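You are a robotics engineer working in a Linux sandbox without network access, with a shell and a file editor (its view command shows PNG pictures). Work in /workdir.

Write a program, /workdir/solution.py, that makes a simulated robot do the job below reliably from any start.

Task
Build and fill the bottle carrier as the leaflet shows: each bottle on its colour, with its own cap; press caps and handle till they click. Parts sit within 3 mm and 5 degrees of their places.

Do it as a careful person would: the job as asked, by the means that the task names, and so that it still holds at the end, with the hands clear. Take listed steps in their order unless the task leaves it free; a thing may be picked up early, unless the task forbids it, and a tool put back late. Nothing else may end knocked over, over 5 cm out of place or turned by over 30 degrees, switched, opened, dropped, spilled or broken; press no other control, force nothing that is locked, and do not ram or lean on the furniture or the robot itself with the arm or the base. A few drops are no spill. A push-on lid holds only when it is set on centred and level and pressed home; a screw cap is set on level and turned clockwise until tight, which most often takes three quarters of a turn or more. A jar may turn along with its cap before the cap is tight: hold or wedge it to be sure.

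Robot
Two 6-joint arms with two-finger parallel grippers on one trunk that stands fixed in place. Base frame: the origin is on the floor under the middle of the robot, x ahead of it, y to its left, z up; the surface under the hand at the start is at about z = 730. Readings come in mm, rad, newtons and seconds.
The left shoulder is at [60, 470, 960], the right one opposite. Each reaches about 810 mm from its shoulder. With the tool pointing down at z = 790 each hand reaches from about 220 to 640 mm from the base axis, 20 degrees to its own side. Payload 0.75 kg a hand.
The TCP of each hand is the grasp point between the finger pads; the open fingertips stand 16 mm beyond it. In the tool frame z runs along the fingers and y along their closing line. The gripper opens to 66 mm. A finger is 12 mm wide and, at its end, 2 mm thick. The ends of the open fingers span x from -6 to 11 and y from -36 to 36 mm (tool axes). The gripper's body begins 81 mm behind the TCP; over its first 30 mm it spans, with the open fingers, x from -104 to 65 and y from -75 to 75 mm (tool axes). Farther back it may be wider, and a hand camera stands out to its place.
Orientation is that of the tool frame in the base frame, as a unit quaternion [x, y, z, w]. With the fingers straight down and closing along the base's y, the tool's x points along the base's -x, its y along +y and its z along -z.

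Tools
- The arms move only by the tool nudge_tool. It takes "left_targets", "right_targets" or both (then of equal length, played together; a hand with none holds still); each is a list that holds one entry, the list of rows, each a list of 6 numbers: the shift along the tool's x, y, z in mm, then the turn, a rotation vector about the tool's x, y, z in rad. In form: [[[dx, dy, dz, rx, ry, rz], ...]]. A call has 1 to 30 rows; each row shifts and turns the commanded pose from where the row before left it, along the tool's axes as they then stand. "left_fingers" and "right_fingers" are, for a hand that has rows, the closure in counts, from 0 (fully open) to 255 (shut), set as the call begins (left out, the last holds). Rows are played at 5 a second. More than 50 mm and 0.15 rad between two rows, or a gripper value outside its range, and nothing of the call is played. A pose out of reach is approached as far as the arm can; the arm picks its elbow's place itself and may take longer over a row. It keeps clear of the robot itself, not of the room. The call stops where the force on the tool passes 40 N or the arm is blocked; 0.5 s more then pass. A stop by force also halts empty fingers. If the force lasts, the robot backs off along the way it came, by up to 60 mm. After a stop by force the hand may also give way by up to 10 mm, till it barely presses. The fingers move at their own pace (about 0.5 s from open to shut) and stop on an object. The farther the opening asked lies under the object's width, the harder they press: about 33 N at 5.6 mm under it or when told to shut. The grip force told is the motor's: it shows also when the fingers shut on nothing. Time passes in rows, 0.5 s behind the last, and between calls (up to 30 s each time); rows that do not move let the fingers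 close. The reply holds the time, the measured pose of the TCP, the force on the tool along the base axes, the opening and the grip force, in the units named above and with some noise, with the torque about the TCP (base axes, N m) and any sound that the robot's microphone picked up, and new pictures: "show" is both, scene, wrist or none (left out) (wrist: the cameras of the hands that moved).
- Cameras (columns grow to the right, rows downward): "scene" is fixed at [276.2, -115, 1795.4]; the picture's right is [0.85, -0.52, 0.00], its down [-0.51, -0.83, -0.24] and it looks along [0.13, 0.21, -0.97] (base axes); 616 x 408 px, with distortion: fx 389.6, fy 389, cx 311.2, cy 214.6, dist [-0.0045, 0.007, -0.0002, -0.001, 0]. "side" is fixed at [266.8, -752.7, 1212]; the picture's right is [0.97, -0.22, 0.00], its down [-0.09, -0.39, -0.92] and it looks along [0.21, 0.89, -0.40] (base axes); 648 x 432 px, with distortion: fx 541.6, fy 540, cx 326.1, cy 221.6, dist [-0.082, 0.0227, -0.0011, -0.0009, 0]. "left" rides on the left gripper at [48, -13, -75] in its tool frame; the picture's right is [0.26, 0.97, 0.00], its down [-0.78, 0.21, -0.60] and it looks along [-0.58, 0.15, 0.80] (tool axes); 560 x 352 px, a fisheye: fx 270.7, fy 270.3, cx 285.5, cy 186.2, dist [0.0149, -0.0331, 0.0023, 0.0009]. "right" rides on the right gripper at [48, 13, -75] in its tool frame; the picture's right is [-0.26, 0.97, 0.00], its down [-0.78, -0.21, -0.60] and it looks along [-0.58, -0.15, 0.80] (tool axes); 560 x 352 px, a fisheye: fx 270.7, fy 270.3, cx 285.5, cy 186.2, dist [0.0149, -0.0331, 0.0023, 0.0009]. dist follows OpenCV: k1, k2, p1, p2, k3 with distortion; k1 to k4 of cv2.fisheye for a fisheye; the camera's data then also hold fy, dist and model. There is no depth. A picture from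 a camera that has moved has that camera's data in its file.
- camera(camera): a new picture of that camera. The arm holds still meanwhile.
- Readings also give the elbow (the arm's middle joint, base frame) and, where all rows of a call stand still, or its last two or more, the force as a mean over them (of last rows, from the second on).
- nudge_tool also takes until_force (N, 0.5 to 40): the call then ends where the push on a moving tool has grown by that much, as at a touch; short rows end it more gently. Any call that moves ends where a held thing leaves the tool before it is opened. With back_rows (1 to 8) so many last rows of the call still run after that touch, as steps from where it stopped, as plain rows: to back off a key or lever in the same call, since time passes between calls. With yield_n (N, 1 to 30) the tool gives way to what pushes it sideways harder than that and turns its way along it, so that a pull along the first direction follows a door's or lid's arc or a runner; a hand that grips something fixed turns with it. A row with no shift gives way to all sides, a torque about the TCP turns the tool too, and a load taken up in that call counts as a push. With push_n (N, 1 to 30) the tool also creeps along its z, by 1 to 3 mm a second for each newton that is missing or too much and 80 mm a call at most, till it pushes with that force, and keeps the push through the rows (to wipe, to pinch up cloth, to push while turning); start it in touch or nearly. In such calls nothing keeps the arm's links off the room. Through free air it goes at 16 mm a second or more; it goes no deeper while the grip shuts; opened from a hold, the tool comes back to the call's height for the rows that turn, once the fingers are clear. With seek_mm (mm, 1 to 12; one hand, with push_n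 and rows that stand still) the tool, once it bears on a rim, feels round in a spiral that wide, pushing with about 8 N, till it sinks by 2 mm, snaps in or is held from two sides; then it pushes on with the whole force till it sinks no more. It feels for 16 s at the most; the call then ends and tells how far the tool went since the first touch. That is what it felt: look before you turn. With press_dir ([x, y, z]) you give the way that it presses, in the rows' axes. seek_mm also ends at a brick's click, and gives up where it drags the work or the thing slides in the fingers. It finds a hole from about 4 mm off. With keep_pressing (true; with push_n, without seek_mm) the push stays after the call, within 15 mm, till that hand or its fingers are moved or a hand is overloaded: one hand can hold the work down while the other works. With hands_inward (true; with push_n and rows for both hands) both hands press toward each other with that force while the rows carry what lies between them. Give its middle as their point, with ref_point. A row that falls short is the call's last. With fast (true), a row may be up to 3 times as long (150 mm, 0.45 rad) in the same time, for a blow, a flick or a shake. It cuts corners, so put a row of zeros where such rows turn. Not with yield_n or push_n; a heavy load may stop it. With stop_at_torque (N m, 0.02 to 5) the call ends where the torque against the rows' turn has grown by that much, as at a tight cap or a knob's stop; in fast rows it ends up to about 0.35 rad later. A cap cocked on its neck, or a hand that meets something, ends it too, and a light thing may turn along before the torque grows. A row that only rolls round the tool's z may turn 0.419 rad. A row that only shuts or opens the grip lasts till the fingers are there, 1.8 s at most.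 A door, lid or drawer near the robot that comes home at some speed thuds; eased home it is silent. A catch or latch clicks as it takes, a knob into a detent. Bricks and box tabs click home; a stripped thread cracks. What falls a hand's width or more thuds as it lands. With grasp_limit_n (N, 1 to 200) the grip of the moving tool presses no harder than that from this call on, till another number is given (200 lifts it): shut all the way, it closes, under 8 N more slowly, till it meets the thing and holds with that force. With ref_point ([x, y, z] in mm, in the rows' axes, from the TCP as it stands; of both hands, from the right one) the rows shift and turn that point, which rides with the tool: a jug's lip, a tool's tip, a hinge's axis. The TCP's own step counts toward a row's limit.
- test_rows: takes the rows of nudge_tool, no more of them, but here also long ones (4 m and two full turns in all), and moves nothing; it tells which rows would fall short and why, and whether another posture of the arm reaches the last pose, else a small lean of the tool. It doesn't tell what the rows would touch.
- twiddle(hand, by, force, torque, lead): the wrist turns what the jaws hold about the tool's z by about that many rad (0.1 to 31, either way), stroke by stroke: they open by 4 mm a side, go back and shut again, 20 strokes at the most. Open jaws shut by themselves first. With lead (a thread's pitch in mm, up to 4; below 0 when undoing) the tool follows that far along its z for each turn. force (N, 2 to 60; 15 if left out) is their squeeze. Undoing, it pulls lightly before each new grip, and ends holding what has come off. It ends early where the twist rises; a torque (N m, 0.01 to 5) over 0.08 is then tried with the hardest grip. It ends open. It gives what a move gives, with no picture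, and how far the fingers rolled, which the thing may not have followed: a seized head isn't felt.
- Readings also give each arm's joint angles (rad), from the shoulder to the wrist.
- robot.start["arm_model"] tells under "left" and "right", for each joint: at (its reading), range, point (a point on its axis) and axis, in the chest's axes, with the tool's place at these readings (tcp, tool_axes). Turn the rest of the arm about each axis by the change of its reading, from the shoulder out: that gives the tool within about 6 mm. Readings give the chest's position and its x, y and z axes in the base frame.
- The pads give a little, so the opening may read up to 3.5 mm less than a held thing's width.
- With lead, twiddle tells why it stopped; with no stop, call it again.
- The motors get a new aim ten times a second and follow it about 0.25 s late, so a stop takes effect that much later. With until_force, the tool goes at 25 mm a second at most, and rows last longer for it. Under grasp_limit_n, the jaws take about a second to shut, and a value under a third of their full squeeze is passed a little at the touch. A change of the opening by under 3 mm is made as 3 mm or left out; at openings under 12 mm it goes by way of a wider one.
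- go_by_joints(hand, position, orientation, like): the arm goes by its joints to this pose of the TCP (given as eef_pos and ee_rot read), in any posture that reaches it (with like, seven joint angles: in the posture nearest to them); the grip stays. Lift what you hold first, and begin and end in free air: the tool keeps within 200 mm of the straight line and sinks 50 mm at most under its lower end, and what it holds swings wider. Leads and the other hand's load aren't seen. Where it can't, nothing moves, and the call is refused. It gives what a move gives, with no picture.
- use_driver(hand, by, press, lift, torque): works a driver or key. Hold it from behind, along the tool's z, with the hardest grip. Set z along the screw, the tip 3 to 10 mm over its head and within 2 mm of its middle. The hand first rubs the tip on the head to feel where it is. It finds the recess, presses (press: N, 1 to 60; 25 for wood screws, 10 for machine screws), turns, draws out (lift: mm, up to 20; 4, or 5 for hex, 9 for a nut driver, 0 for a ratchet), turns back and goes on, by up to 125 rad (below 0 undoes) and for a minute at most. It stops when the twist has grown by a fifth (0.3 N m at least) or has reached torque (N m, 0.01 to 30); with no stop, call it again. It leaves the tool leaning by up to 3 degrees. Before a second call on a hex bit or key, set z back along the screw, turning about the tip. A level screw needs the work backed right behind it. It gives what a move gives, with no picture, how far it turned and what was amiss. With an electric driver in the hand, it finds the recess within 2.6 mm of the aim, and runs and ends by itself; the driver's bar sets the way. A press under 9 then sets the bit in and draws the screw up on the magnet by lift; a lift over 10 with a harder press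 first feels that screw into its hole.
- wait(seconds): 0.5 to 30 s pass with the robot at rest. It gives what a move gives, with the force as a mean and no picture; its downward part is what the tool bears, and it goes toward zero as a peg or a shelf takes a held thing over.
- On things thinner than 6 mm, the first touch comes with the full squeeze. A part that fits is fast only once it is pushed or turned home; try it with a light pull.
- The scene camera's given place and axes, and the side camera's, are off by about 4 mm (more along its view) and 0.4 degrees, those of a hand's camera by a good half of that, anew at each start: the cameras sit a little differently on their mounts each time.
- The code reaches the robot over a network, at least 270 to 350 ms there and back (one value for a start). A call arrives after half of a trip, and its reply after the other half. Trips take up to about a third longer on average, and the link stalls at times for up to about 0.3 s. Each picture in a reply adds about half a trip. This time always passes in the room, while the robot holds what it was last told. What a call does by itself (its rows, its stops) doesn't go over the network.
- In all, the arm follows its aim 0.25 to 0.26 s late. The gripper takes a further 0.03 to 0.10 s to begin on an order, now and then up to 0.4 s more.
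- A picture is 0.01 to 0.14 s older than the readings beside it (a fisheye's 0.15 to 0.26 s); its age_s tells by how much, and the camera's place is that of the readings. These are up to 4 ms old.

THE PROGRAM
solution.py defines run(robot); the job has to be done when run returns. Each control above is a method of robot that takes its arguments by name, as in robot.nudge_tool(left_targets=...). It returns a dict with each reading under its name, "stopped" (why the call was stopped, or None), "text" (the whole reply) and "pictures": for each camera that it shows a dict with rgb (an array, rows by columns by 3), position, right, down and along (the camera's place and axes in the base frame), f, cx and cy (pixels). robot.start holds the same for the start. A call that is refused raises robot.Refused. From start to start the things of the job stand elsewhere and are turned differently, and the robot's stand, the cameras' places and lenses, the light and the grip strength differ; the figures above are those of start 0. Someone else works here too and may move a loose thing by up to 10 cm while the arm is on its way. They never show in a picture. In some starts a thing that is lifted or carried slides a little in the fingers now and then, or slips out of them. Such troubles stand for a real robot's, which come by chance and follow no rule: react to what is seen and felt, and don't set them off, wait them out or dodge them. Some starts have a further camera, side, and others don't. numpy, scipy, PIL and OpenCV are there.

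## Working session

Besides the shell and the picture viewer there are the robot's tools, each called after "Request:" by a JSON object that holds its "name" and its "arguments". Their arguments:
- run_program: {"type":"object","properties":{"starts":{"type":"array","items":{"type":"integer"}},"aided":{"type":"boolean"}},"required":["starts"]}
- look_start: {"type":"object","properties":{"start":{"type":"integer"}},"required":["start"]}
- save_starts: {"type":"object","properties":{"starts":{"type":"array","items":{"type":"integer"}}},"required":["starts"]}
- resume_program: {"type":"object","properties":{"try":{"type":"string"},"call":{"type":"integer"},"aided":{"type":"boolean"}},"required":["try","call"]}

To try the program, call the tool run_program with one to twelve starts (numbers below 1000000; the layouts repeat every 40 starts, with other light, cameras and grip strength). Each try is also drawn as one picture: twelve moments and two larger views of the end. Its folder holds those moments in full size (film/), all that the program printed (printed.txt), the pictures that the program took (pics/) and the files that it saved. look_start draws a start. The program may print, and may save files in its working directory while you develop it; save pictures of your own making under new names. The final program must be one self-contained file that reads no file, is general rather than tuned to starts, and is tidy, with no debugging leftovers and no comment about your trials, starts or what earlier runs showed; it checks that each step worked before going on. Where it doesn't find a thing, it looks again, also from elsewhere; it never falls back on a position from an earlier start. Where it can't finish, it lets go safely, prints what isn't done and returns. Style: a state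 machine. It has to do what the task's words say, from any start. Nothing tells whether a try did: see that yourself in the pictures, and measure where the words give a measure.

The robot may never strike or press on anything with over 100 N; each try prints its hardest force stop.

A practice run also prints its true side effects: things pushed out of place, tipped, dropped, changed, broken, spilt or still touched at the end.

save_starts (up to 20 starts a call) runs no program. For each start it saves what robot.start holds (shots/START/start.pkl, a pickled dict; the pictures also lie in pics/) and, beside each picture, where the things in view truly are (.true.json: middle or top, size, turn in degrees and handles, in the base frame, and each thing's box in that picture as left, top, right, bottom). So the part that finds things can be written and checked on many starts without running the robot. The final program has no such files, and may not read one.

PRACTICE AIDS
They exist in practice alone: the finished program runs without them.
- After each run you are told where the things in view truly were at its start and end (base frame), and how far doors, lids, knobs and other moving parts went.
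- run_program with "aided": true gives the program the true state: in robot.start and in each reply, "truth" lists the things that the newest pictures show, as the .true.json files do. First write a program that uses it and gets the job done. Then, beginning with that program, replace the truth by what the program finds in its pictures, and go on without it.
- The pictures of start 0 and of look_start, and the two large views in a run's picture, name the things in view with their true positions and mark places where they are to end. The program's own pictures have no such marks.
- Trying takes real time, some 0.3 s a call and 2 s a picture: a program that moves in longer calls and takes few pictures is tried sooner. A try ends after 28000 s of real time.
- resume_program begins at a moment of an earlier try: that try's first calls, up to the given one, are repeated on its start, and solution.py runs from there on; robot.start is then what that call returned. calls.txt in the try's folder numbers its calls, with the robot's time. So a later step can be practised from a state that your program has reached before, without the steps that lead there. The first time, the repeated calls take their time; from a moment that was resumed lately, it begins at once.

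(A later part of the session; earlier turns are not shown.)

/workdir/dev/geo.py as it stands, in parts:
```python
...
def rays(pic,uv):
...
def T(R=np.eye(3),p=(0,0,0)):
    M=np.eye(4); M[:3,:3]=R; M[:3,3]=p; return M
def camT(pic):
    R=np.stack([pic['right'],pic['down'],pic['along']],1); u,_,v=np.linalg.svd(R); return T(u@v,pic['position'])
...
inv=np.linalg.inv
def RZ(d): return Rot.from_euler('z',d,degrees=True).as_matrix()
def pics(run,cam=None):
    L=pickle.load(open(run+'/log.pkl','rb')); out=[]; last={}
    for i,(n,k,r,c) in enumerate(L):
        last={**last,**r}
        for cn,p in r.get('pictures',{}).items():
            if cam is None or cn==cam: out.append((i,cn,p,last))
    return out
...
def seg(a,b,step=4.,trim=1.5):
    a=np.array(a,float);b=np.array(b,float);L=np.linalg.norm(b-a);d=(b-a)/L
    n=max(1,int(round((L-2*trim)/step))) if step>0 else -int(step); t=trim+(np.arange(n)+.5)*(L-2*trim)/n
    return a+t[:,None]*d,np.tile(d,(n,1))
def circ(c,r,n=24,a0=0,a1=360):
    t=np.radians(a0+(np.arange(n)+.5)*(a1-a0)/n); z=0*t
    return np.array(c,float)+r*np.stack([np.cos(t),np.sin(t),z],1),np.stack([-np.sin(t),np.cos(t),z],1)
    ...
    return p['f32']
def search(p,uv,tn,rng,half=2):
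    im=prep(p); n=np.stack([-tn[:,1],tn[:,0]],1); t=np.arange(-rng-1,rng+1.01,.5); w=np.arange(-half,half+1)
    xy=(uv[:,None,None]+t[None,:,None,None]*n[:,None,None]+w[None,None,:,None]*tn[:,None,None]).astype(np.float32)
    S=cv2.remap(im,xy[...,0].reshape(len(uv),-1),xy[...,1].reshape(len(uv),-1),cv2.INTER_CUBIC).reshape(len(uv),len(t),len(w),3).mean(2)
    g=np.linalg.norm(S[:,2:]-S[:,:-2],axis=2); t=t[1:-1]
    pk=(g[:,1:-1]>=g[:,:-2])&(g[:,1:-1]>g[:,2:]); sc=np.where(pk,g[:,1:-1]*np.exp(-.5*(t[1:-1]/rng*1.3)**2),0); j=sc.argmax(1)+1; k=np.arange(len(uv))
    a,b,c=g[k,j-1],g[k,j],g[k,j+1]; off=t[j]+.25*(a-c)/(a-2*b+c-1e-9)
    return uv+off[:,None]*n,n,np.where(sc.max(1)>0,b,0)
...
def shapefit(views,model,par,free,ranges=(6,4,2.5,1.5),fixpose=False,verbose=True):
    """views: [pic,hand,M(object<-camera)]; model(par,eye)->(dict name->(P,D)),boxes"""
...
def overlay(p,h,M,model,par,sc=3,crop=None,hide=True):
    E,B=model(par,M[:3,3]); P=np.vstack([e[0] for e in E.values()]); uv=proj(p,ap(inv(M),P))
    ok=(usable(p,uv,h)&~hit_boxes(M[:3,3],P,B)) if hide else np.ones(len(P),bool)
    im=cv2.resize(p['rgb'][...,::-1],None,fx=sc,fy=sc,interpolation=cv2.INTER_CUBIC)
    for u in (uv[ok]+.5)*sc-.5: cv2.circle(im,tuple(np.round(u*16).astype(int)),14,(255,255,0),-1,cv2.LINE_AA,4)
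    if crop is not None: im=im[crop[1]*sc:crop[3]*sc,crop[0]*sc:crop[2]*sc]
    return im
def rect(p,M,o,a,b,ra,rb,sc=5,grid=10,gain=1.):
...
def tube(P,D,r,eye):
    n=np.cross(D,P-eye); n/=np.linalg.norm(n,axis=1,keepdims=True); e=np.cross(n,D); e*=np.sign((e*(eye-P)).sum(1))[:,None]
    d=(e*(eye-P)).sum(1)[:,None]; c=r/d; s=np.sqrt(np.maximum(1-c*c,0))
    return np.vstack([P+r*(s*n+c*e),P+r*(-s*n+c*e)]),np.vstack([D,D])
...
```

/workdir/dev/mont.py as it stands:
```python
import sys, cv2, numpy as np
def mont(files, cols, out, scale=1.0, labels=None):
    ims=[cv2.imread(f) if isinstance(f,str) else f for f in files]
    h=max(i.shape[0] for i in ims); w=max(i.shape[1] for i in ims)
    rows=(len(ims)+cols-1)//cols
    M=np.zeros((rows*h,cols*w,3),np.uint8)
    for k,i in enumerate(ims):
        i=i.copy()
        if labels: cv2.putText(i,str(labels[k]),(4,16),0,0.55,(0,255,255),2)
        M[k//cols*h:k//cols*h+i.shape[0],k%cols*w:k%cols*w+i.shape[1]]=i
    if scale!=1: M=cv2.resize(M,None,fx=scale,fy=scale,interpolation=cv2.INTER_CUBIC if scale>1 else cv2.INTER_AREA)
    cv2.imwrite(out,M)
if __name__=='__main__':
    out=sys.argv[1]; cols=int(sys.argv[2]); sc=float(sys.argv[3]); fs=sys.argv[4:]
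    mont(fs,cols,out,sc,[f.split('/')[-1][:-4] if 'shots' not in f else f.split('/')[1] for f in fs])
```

View /workdir/view/b.png

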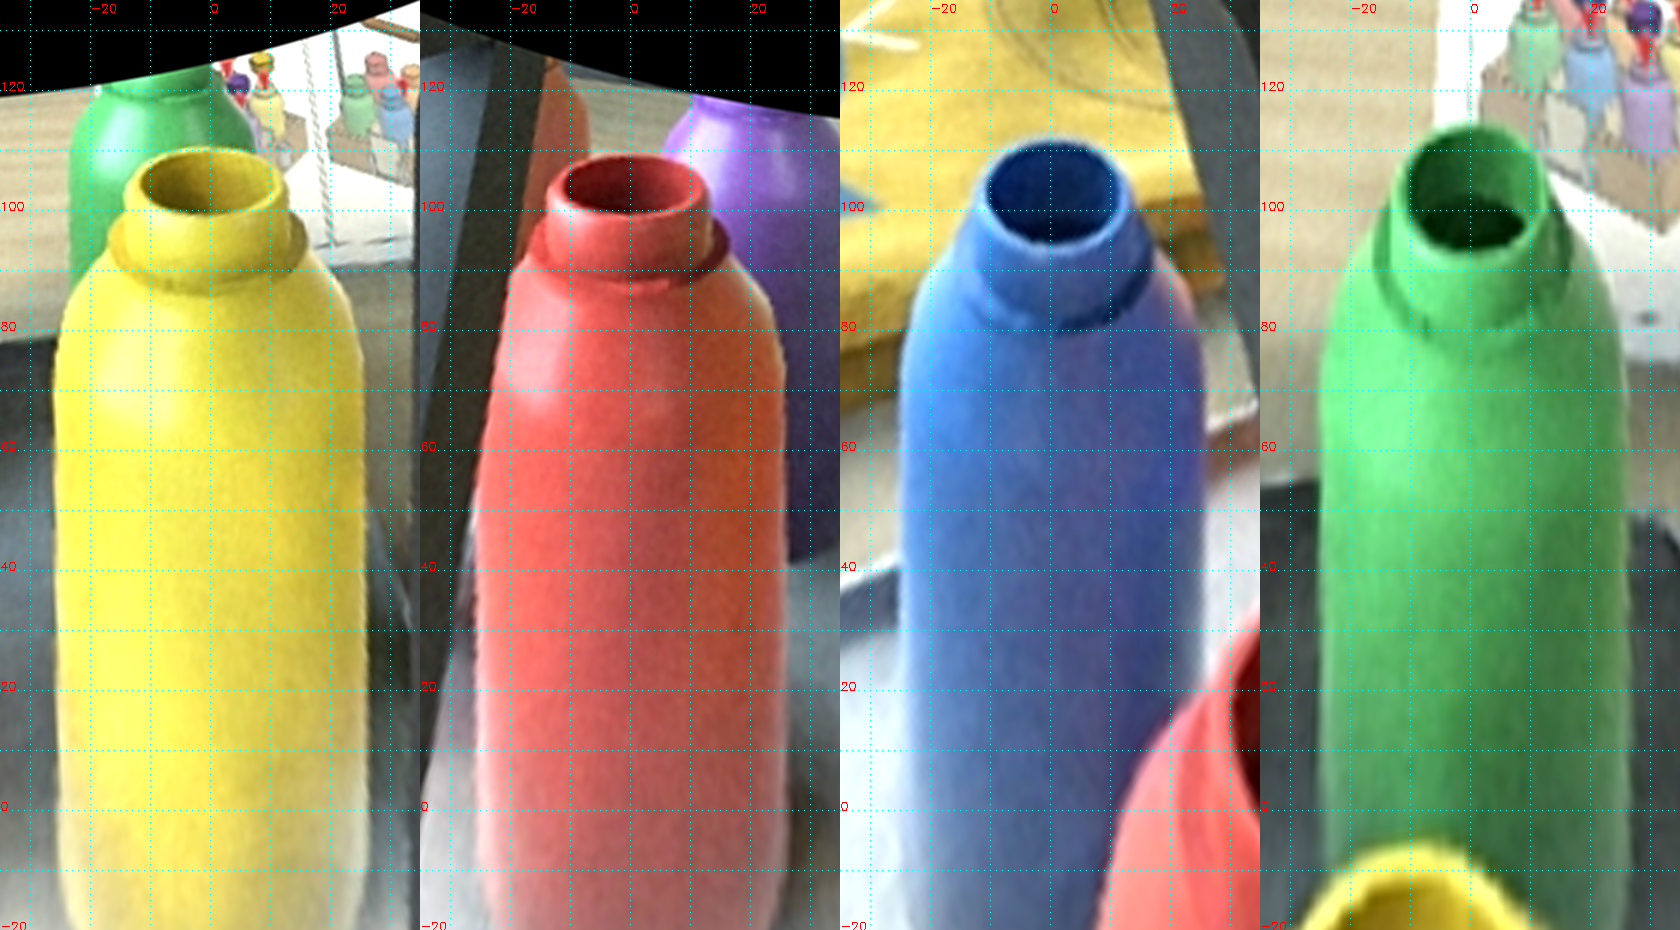

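View /workdir/view/c.png

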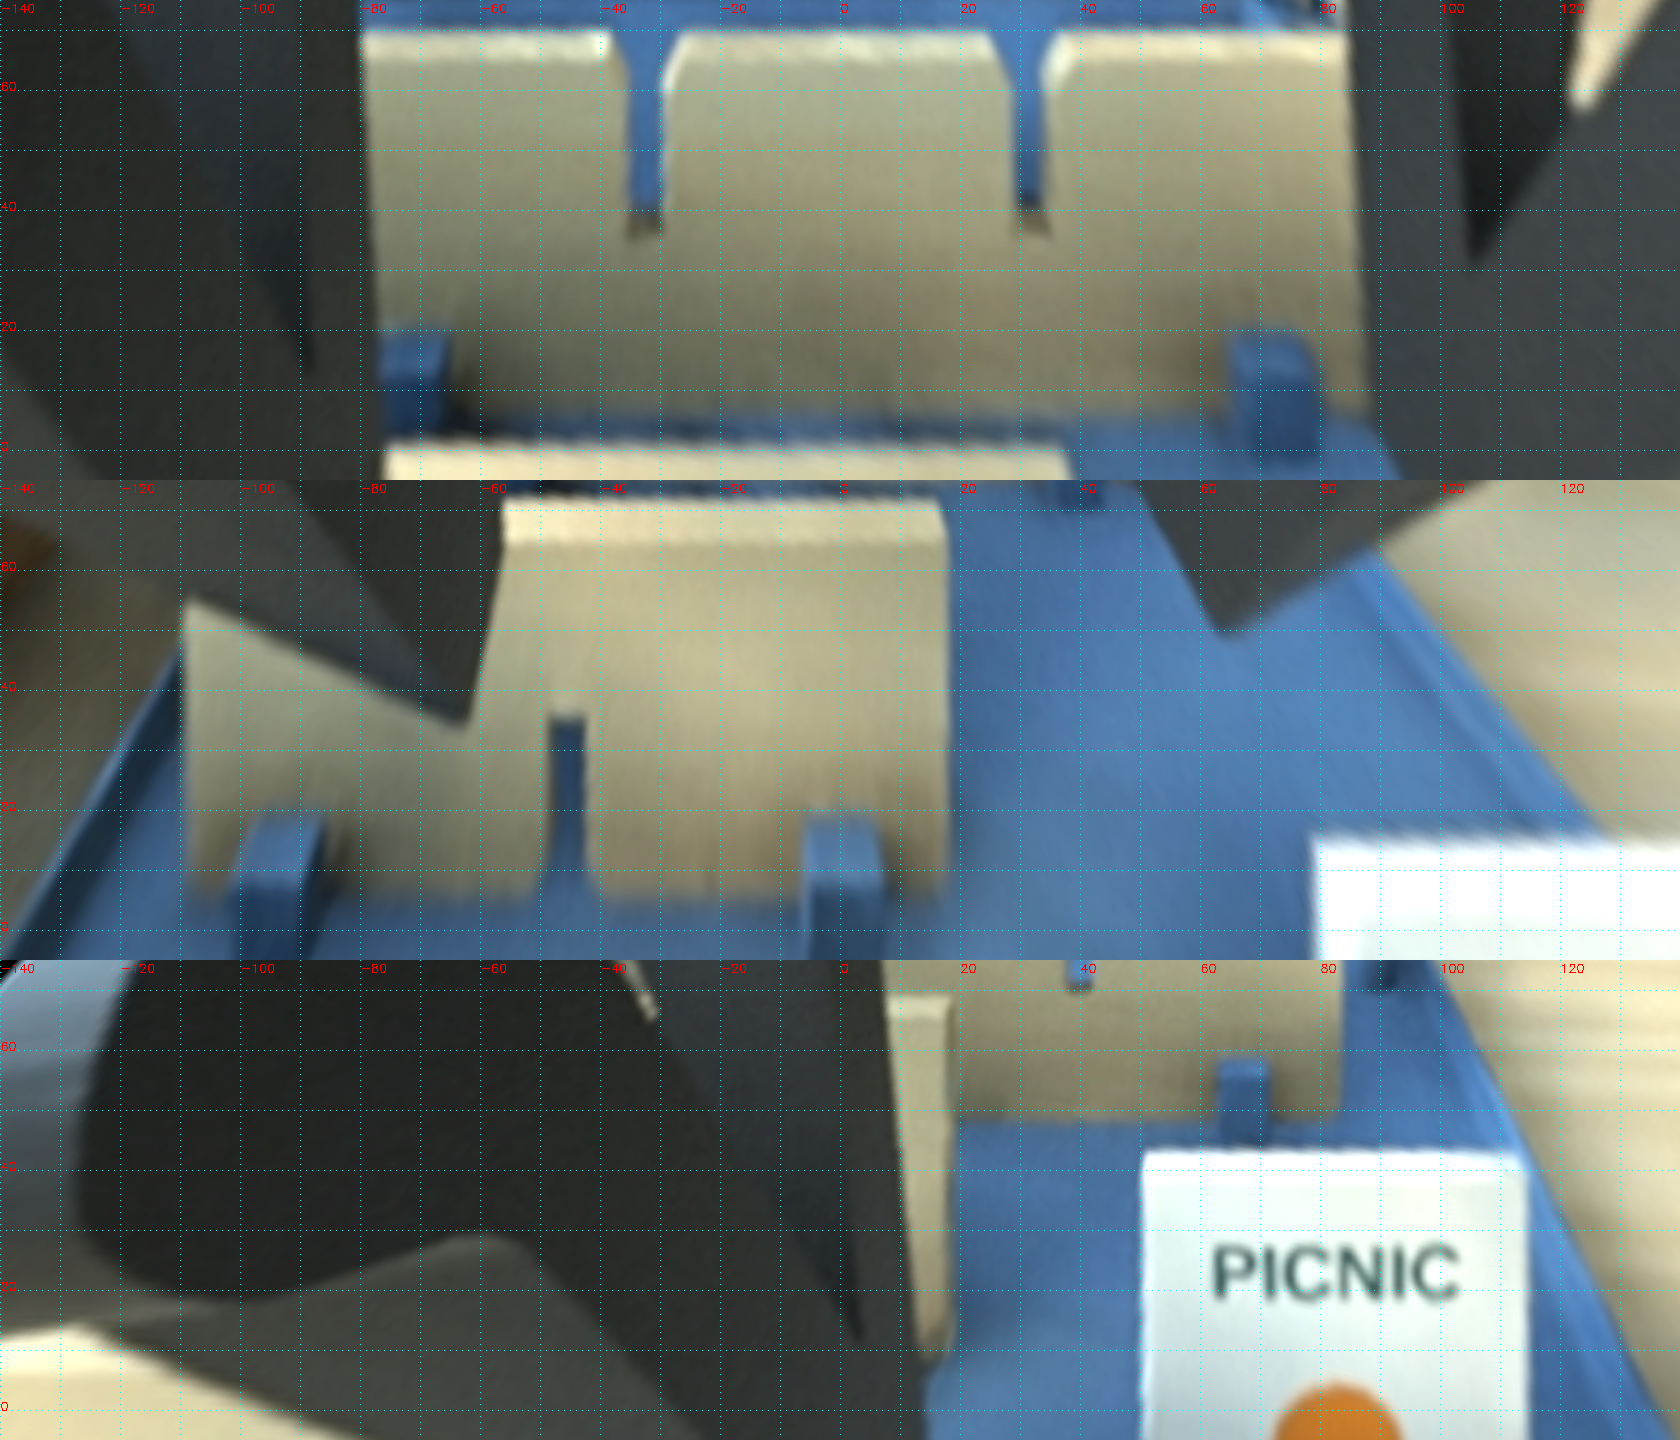

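```bash
cd /workdir; cat > dev/t3.py <<'EOF'
from geo import *
from mont import mont
keep,poses=pickle.load(open('dev/t1.pkl','rb'))
def rev(P,D,r,sl,eye):
    h=((eye-P)*D).sum(1)[:,None]; e=eye-P-h*D; d=np.linalg.norm(e,axis=1,keepdims=True); e/=d; c=np.clip((r+sl*h)/d,-.99,.99); s=np.cross(D,e)*np.sqrt(1-c*c)
    o=np.vstack([c*e+s,c*e-s]); DD=np.vstack([D,D])+sl*o
    return np.vstack([P,P])+np.vstack([r,r])*o,DD/np.linalg.norm(DD,axis=1,keepdims=True)
def bottle(q,eye):
    E={}; pr=[(3,q['r0']),(q['z1'],q['r0']),(80,q['r2']),(87,q['r3']),(q['zl']-1,q['rl'])]
    for (z0,r0),(z1,r1) in zip(pr,pr[1:]):
        P,D=seg([0,0,z0],[0,0,z1],-5 if z0>10 else -14,.5); sl=(r1-r0)/(z1-z0); E[z0 if z0 in(3,80,87) else 'a']=rev(P,D,r0+sl*(P[:,2:]-z0),sl,eye)
    P,D=seg([0,0,q['zl']+2],[0,0,q['zt']-2],-3,.5); E['n']=rev(P,D,q['rn']+0*P[:,:1],0,eye)
    a=np.degrees(np.arctan2(eye[1],eye[0])); E['b']=circ([0,0,0],q['rb'],12,a-60,a+60); E['l']=circ([0,0,q['zl']],q['rl'],16,a-100,a+100)
    E['ti']=circ([0,0,q['zt']],q['ri'],24); E['to']=circ([0,0,q['zt']],q['ro'],12,a+100,a+260)
    return E,[]
V=[[keep[i,'left'][0],'left',inv(poses[n+' bottle'])@keep[i,'left'][1]] for i,n in((18,'yellow'),(18,'red'),(17,'yellow'),(17,'red'),(17,'blue'),(17,'purple'),(0,'yellow'),(0,'red'),(9,'yellow'),(5,'yellow'),(5,'red'))]
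par=dict(r0=25,z1=72,r2=23.7,r3=20.7,zl=94,rl=16.3,zt=104.3,rn=13.5,rb=24,ri=11.3,ro=12.8)
par=shapefit(V,bottle,par,list(par),(3,2,1.5),True)
out=[overlay(*V[0],bottle,par,4,(140,140,400,350)),overlay(*V[2],bottle,par,4,(200,40,460,250))]
def cap(q,eye):
    a=np.degrees(np.arctan2(eye[1],eye[0])); return dict(t=circ([0,0,q['zt']],q['rt'],18,a+100,a+260),n=circ([0,0,q['zn']],q['rn'],18,a-80,a+80),b=circ([0,0,0],q['rb'],16,a-70,a+70),s=tube(*seg([0,0,2],[0,0,13],-4),q['r'],eye)),[]
V=[[keep[i,'left'][0],'left',inv(poses[n+' cap'])@keep[i,'left'][1]] for i,n in((18,'yellow'),(18,'green'),(18,'blue'),(19,'orange'),(19,'red'),(19,'blue'),(17,'red'),(17,'blue'),(17,'yellow'),(16,'red'),(16,'blue'),(11,'red'),(11,'blue'))]
par=dict(zt=16,rt=17,zn=16,rn=17,rb=17,r=17.3); par=shapefit(V,cap,par,list(par),(3,2,1.5),True)
W=T(RZ(-87.9),[578.6,-169.6,730])
def tray(q,eye):
    E={}; x0,x1,y0,y1,z=q['x0'],q['x1'],q['y0'],q['y1'],q['z']
    E['f']=seg([x0,y0,z],[x1,y0,z],-30,14); E['b']=seg([x0,y1,z],[x1,y1,z],-30,14); E['l']=seg([x0,y0,z],[x0,y1,z],-30,14); E['r']=seg([x1,y0,z],[x1,y1,z],-30,14)
    hx,hy,hw,hz,br,ty=q['hx'],q['hy'],q['hw'],q['hz'],q['br'],q['ty']; Y=lambda z:hy+(ty-hy)*(z-6)/150
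    for s in(-1,1):
        E['leg',s]=tube(*seg([hx+s*hw,Y(35),35],[hx+s*hw,Y(hz-br),hz-br],-20),q['rr'],eye)
        E['bar',s]=tube(*seg([hx+s*(hw-br),ty,hz],[hx+s*q['gl'],ty,hz],-8),q['rr'],eye)
        t=np.radians(np.arange(7.5,90,15)); E['bend',s]=tube(np.stack([hx+s*(hw-br+br*np.cos(t)),ty+0*t,hz-br+br*np.sin(t)],1),np.stack([-s*np.sin(t),0*t,np.cos(t)],1),q['rr'],eye)
        P,D=circ([0,0,0],q['gr'],16); P=P[:,[2,0,1]]+[hx+s*q['gl'],ty,hz]; E['ge',s]=P,D[:,[2,0,1]]
        E['st',s]=tube(*seg([hx+s*hw,hy,10],[hx+s*hw,hy,28],-4),q['sr'],eye)
    E['grip']=tube(*seg([hx-q['gl']+8,ty,hz],[hx+q['gl']-8,ty,hz],-16),q['gr'],eye)
    return E,[([hx-q['gl']+.5,ty-7,hz-7],[hx+q['gl']-.5,ty+7,hz+7]),([-93,-2.5,6],[93,2.5,66])]
V=[[keep[k][0],k[1],inv(W)@keep[k][1]] for k in((30,'right'),(31,'right'),(32,'right'),(34,'right'),(35,'right'),(0,'right'),(22,'left'),(13,'left'),(14,'left'))]
par=dict(x0=-137,x1=137,y0=-135,y1=82,z=12,hx=0,hy=55,ty=62,hw=110.5,hz=154,br=20,rr=4,gl=50,gr=9,sr=9)
par=shapefit(V,tray,par,list(par),(7,5,3,2,1.5),True)
out+=[overlay(*V[k],tray,par,1.85) for k in(0,1,4,6)]
mont(out,2,'view/a.png',.85)
EOF
python dev/t3.py
```

```text
med 0.364 {'r0': '25.30±0.03', 'z1': '74.64±0.99', 'r2': '24.75±0.09', 'r3': '21.68±0.10', 'zl': '94.90±0.09', 'rl': '16.52±0.05', 'zt': '103.70±0.06', 'rn': '13.47±0.08', 'rb': '25.00±0.07', 'ri': '10.87±0.04', 'ro': '12.94±0.08'}Traceback (most recent call last):
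  File "/workdir/dev/t3.py", line 23, in <module>
    par=dict(zt=16,rt=17,zn=16,rn=17,rb=17,r=17.3); par=shapefit(V,cap,par,list(par),(3,2,1.5),True)
                                                        ~~~~~~~~^^^^^^^^^^^^^^^^^^^^^^^^^^^^^^^^^^^^
  File "/workdir/dev/geo.py", line 88, in shapefit
    q,n,g=search(p,uv[idx],tn[idx],rng); k=g>3; obs.append((idx[k],q[k],n[k],np.minimum(g[k]/12,1)))
          ~~~~~~^^^^^^^^^^^^^^^^^^^^^^^
  File "/workdir/dev/geo.py", line 62, in search
    S=cv2.remap(im,xy[...,0].reshape(len(uv),-1),xy[...,1].reshape(len(uv),-1),cv2.INTER_CUBIC).reshape(len(uv),len(t),len(w),3).mean(2)
                   ~~~~~~~~~~~~~~~~~^^^^^^^^^^^^
ValueError: cannot reshape array of size 0 into shape (0,newaxis)
```

View /workdir/view/a.png

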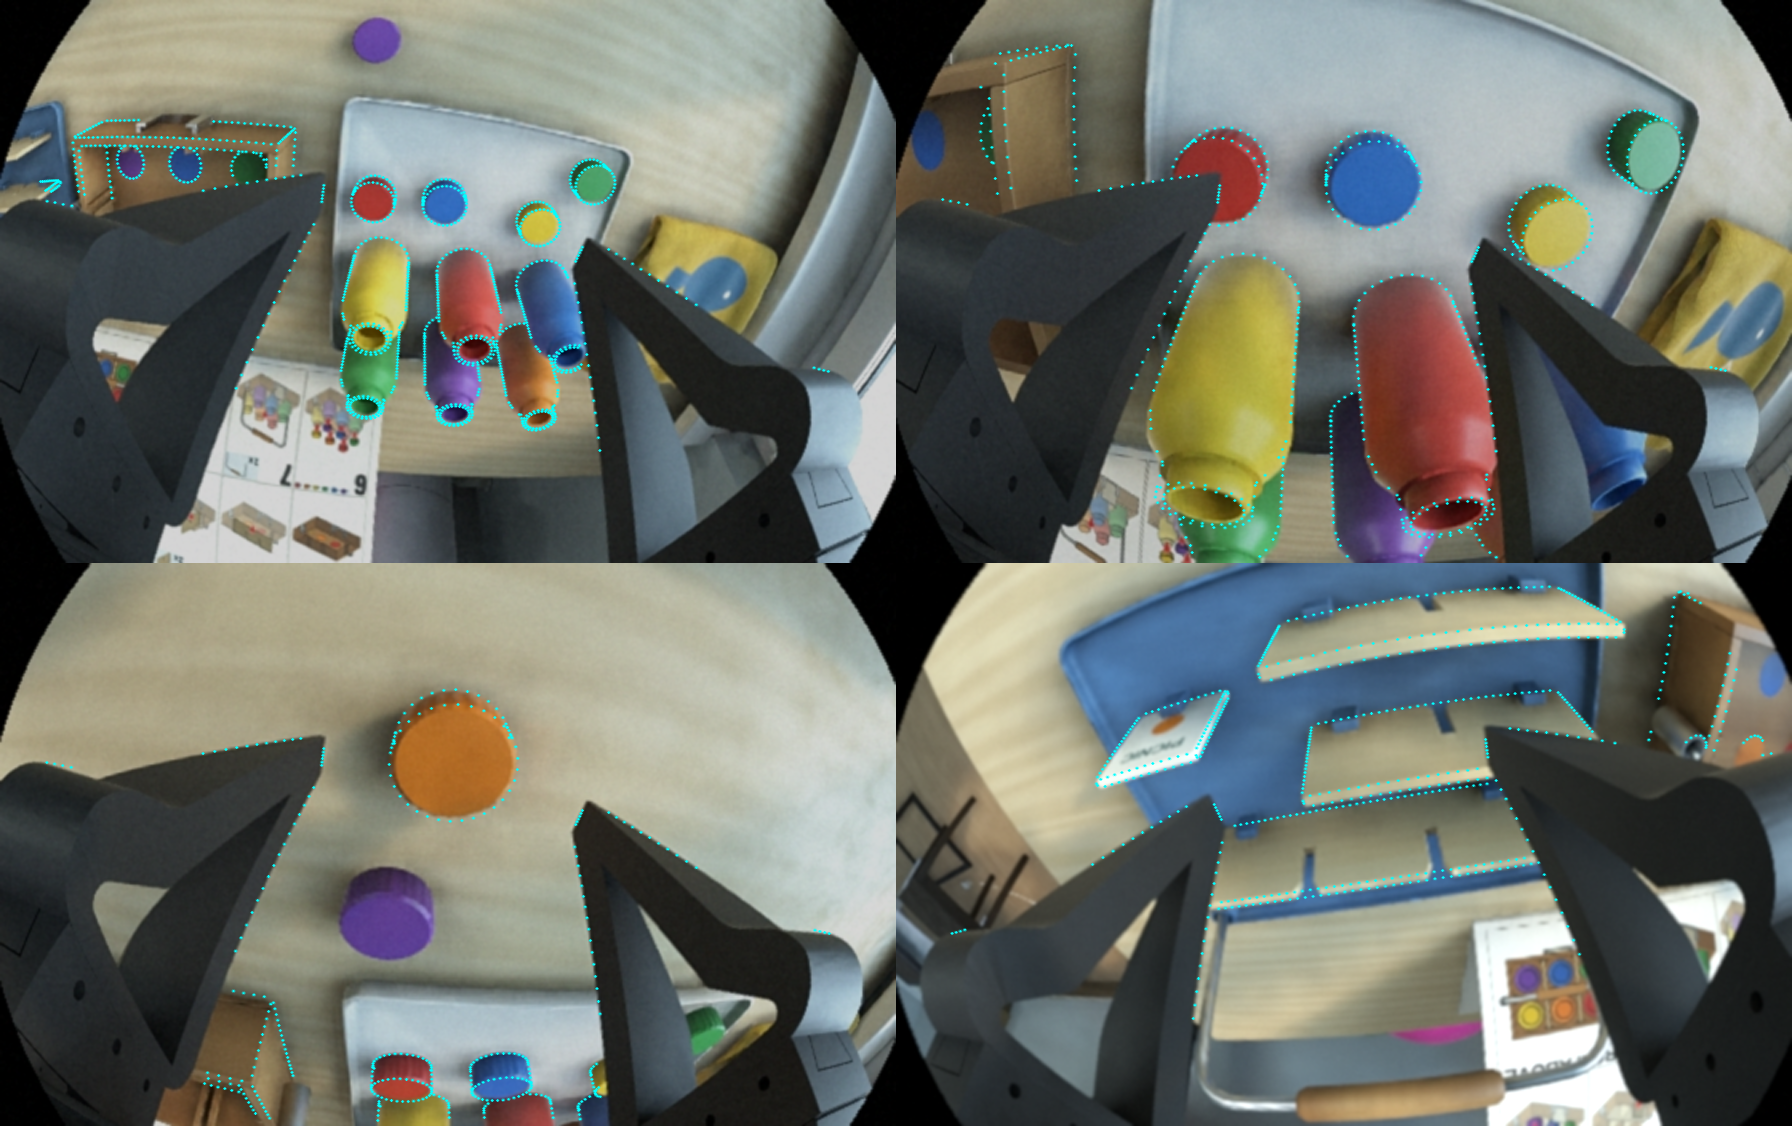

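```bash
cd /workdir; sed -i 's/^def search(p,uv,tn,rng,half=2):/def search(p,uv,tn,rng,half=2):\n    if not len(uv): return uv,uv,uv[:,0]/' dev/geo.py; python dev/t3.py
```

```text
med 0.364 {'r0': '25.30±0.03', 'z1': '74.64±0.99', 'r2': '24.75±0.09', 'r3': '21.68±0.10', 'zl': '94.90±0.09', 'rl': '16.52±0.05', 'zt': '103.70±0.06', 'rn': '13.47±0.08', 'rb': '25.00±0.07', 'ri': '10.87±0.04', 'ro': '12.94±0.08'}
med 0.313 {'zt': '14.24±0.15', 'rt': '16.87±0.09', 'zn': '15.36±0.09', 'rn': '16.29±0.05', 'rb': '17.41±0.04', 'r': '17.42±0.04'}
med 0.333 {'x0': '-127.77±0.08', 'x1': '129.29±0.08', 'y0': '-144.05±0.04', 'y1': '82.45±0.11', 'z': '13.81±0.06', 'hx': '0.99±0.05', 'hy': '54.25±0.11', 'ty': '59.13±0.09', 'hw': '110.34±0.06', 'hz': '154.33±0.06', 'br': '26.76±0.44', 'rr': '3.62±0.03', 'gl': '50.30±0.11', 'gr': '9.14±0.07', 'sr': '8.86±0.11'}
```

View /workdir/view/a.png

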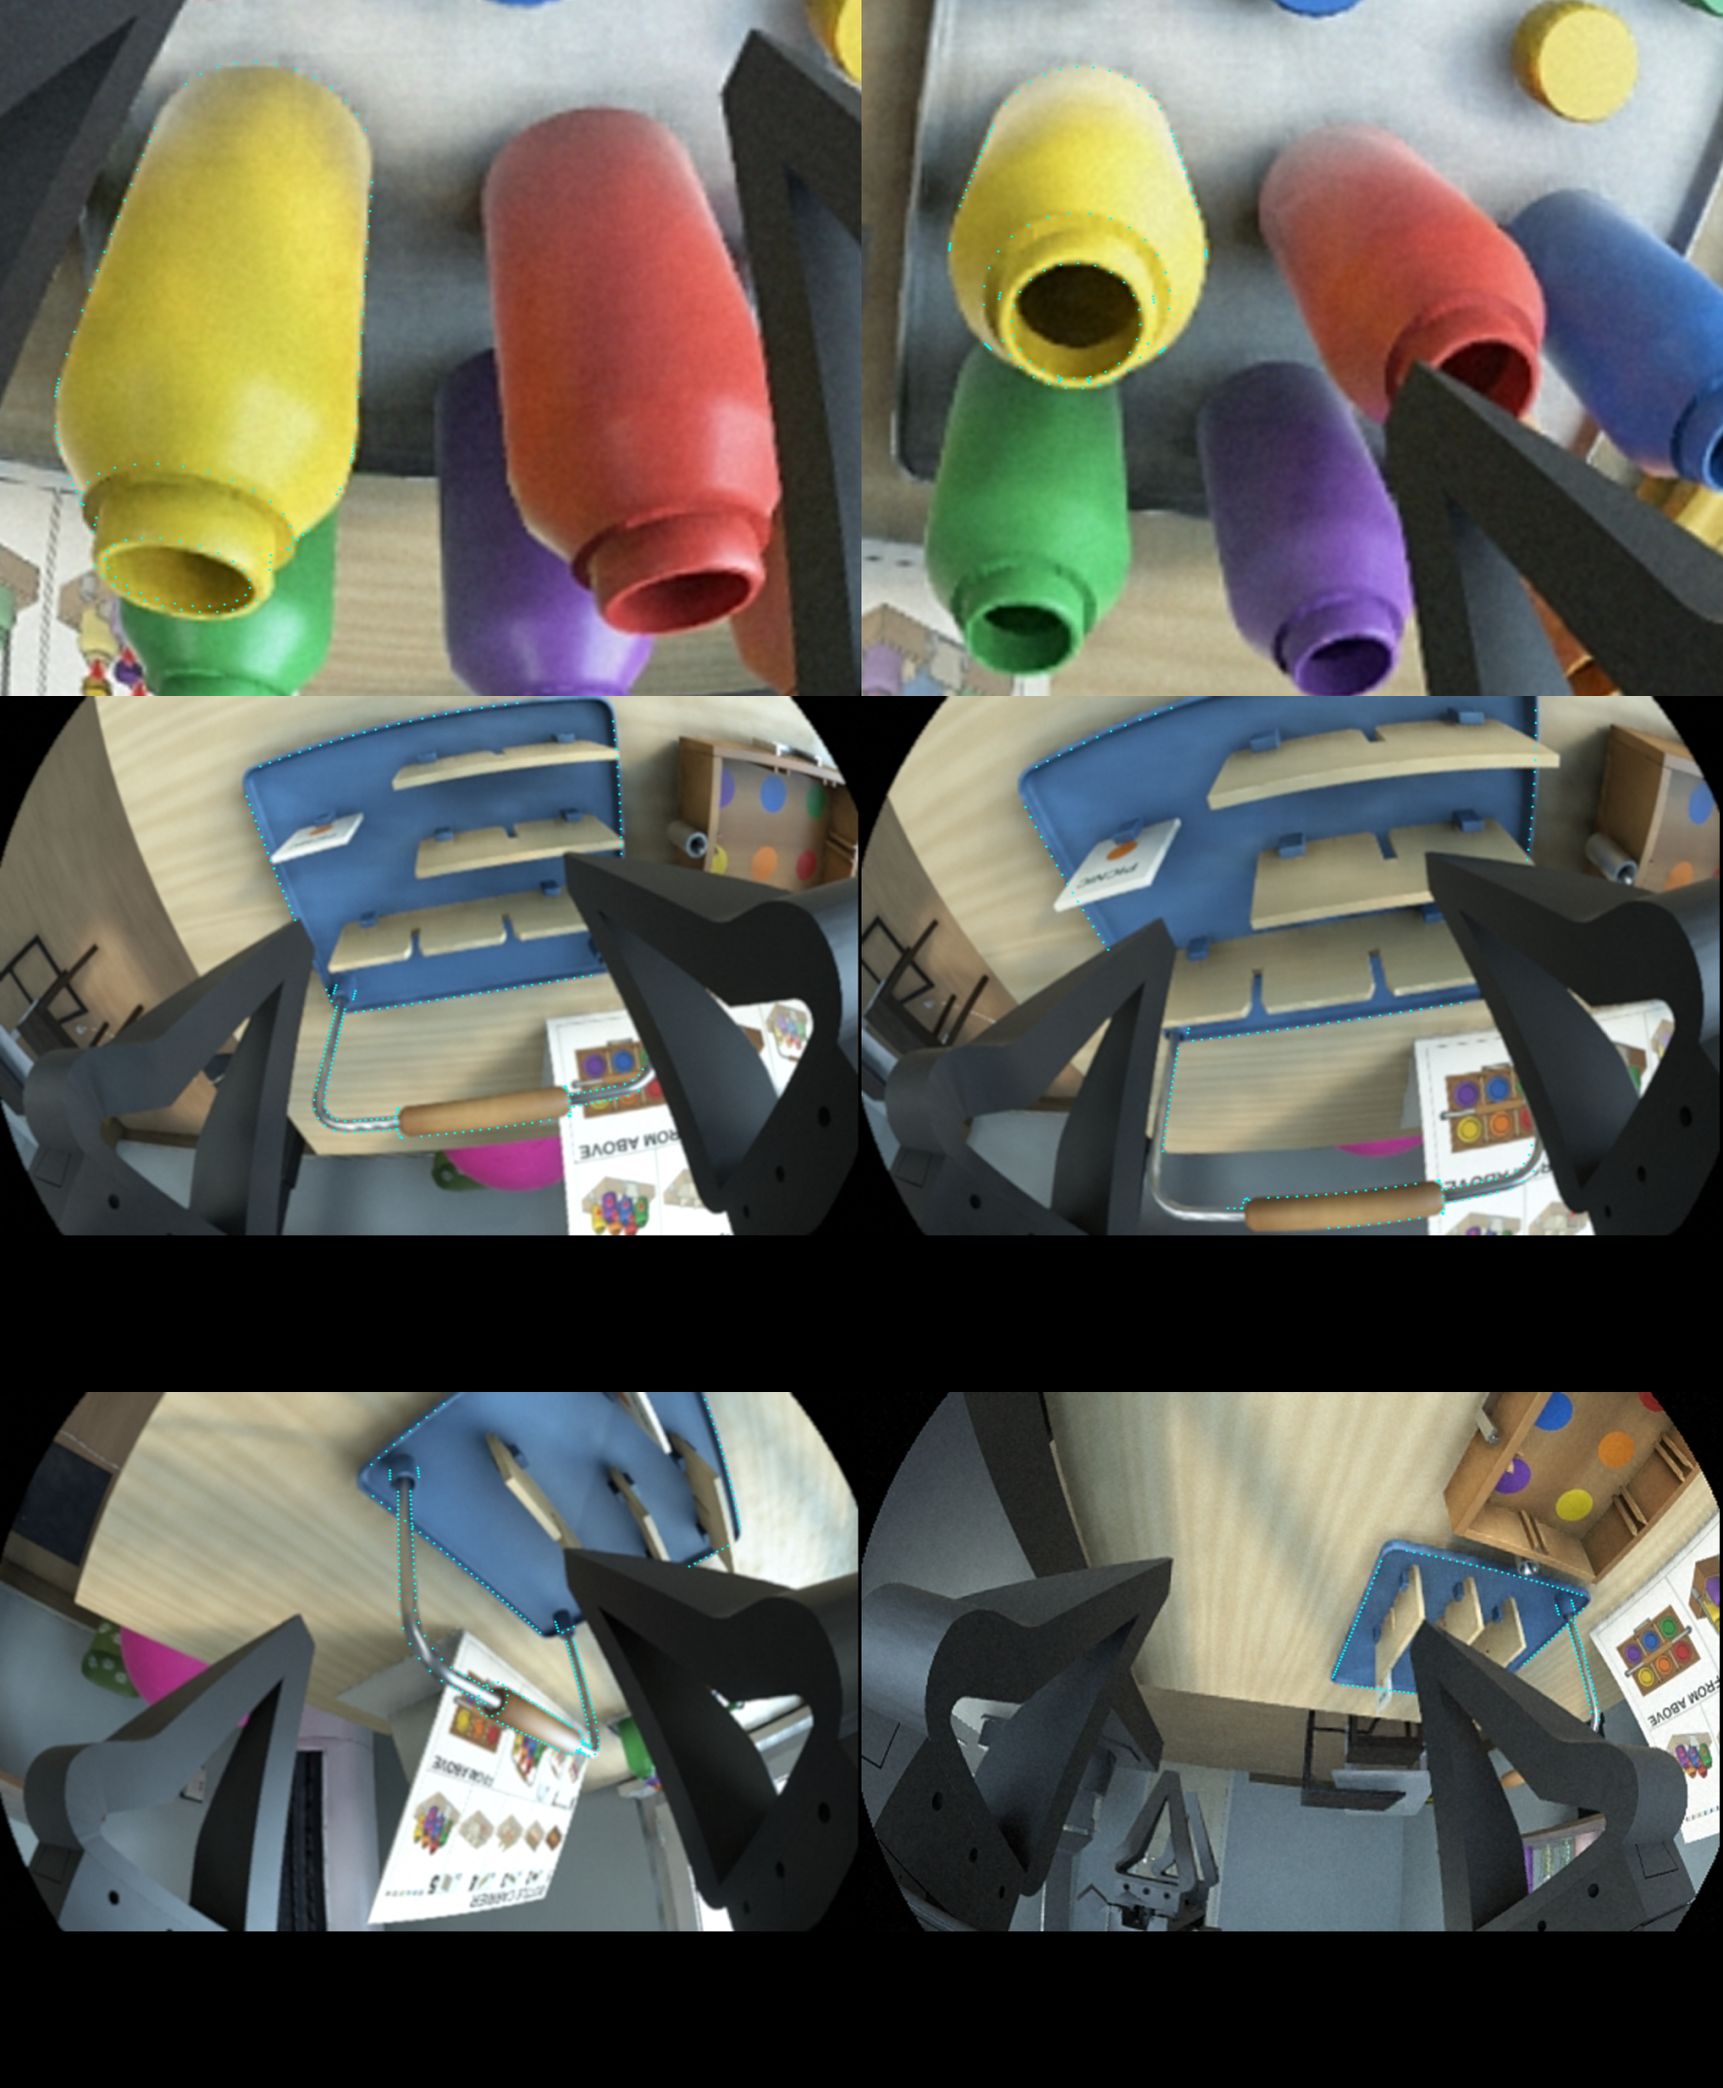

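```bash
cd /workdir; cat > dev/t4.py <<'EOF'
from geo import *
from mont import mont
keep,poses=pickle.load(open('dev/t1.pkl','rb'))
st=pickle.load(open('shots/0/start.pkl','rb'))
def onz(p,C,uv,z):
    d=C[:3,:3]@rays(p,np.array(uv,float)); return (C[:3,3]+d*(z-C[2,3])/d[2]).round(0)
def onx(p,C,uv,x):
    d=C[:3,:3]@rays(p,np.array(uv,float)); return (C[:3,3]+d*(x-C[0,3])/d[0]).round(0)
sc=st['pictures']['scene']; sd=st['pictures']['side']
for z in(730,780,833): print(z,[onz(sc,camT(sc),u,z) for u in((178,160),(270,325))],[onz(sd,camT(sd),u,z) for u in((158,200),(135,420))],[onz(sd,camT(sd),u,z) for u in((168,200),(148,420))])
out=[rect(*keep[k],[0,0,742],[0,-1,0],[1,0,0],(-560,-190),(380,760),1.6,20) for k in()]
for k in((0,'left'),(16,'left'),(17,'left')):
    p,C=keep[k]; out.append(rect(p,C,[0,0,743],[0,-1,0],[1,0,0],(-560,-190),(380,760),1.5,1000))
    for v in range(-560,-190,20): out[-1][::5,int((v+560)*1.5)]=(0,0,255); cv2.putText(out[-1],str(-v),(int((v+560)*1.5),10),0,.3,(0,0,255))
    for v in range(400,760,20): out[-1][int((760-v)*1.5),::5]=(0,0,255); cv2.putText(out[-1],str(v),(0,int((760-v)*1.5)),0,.3,(0,0,255))
mont(out,3,'view/b.png')
EOF
python dev/t4.py
```

```text
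730 [array([170., 455., 730.]), array([166., -87., 730.])] [array([139., 563., 730.]), array([ 151., -212.,  730.])] [array([164., 557., 730.]), array([ 167., -215.,  730.])]
780 [array([175., 428., 780.]), array([171., -89., 780.])] [array([152., 426., 780.]), array([ 163., -268.,  780.])] [array([175., 421., 780.]), array([ 177., -271.,  780.])]
833 [array([180., 400., 833.]), array([177., -90., 833.])] [array([167., 282., 833.]), array([ 176., -328.,  833.])] [array([186., 277., 833.]), array([ 188., -330.,  833.])]
```

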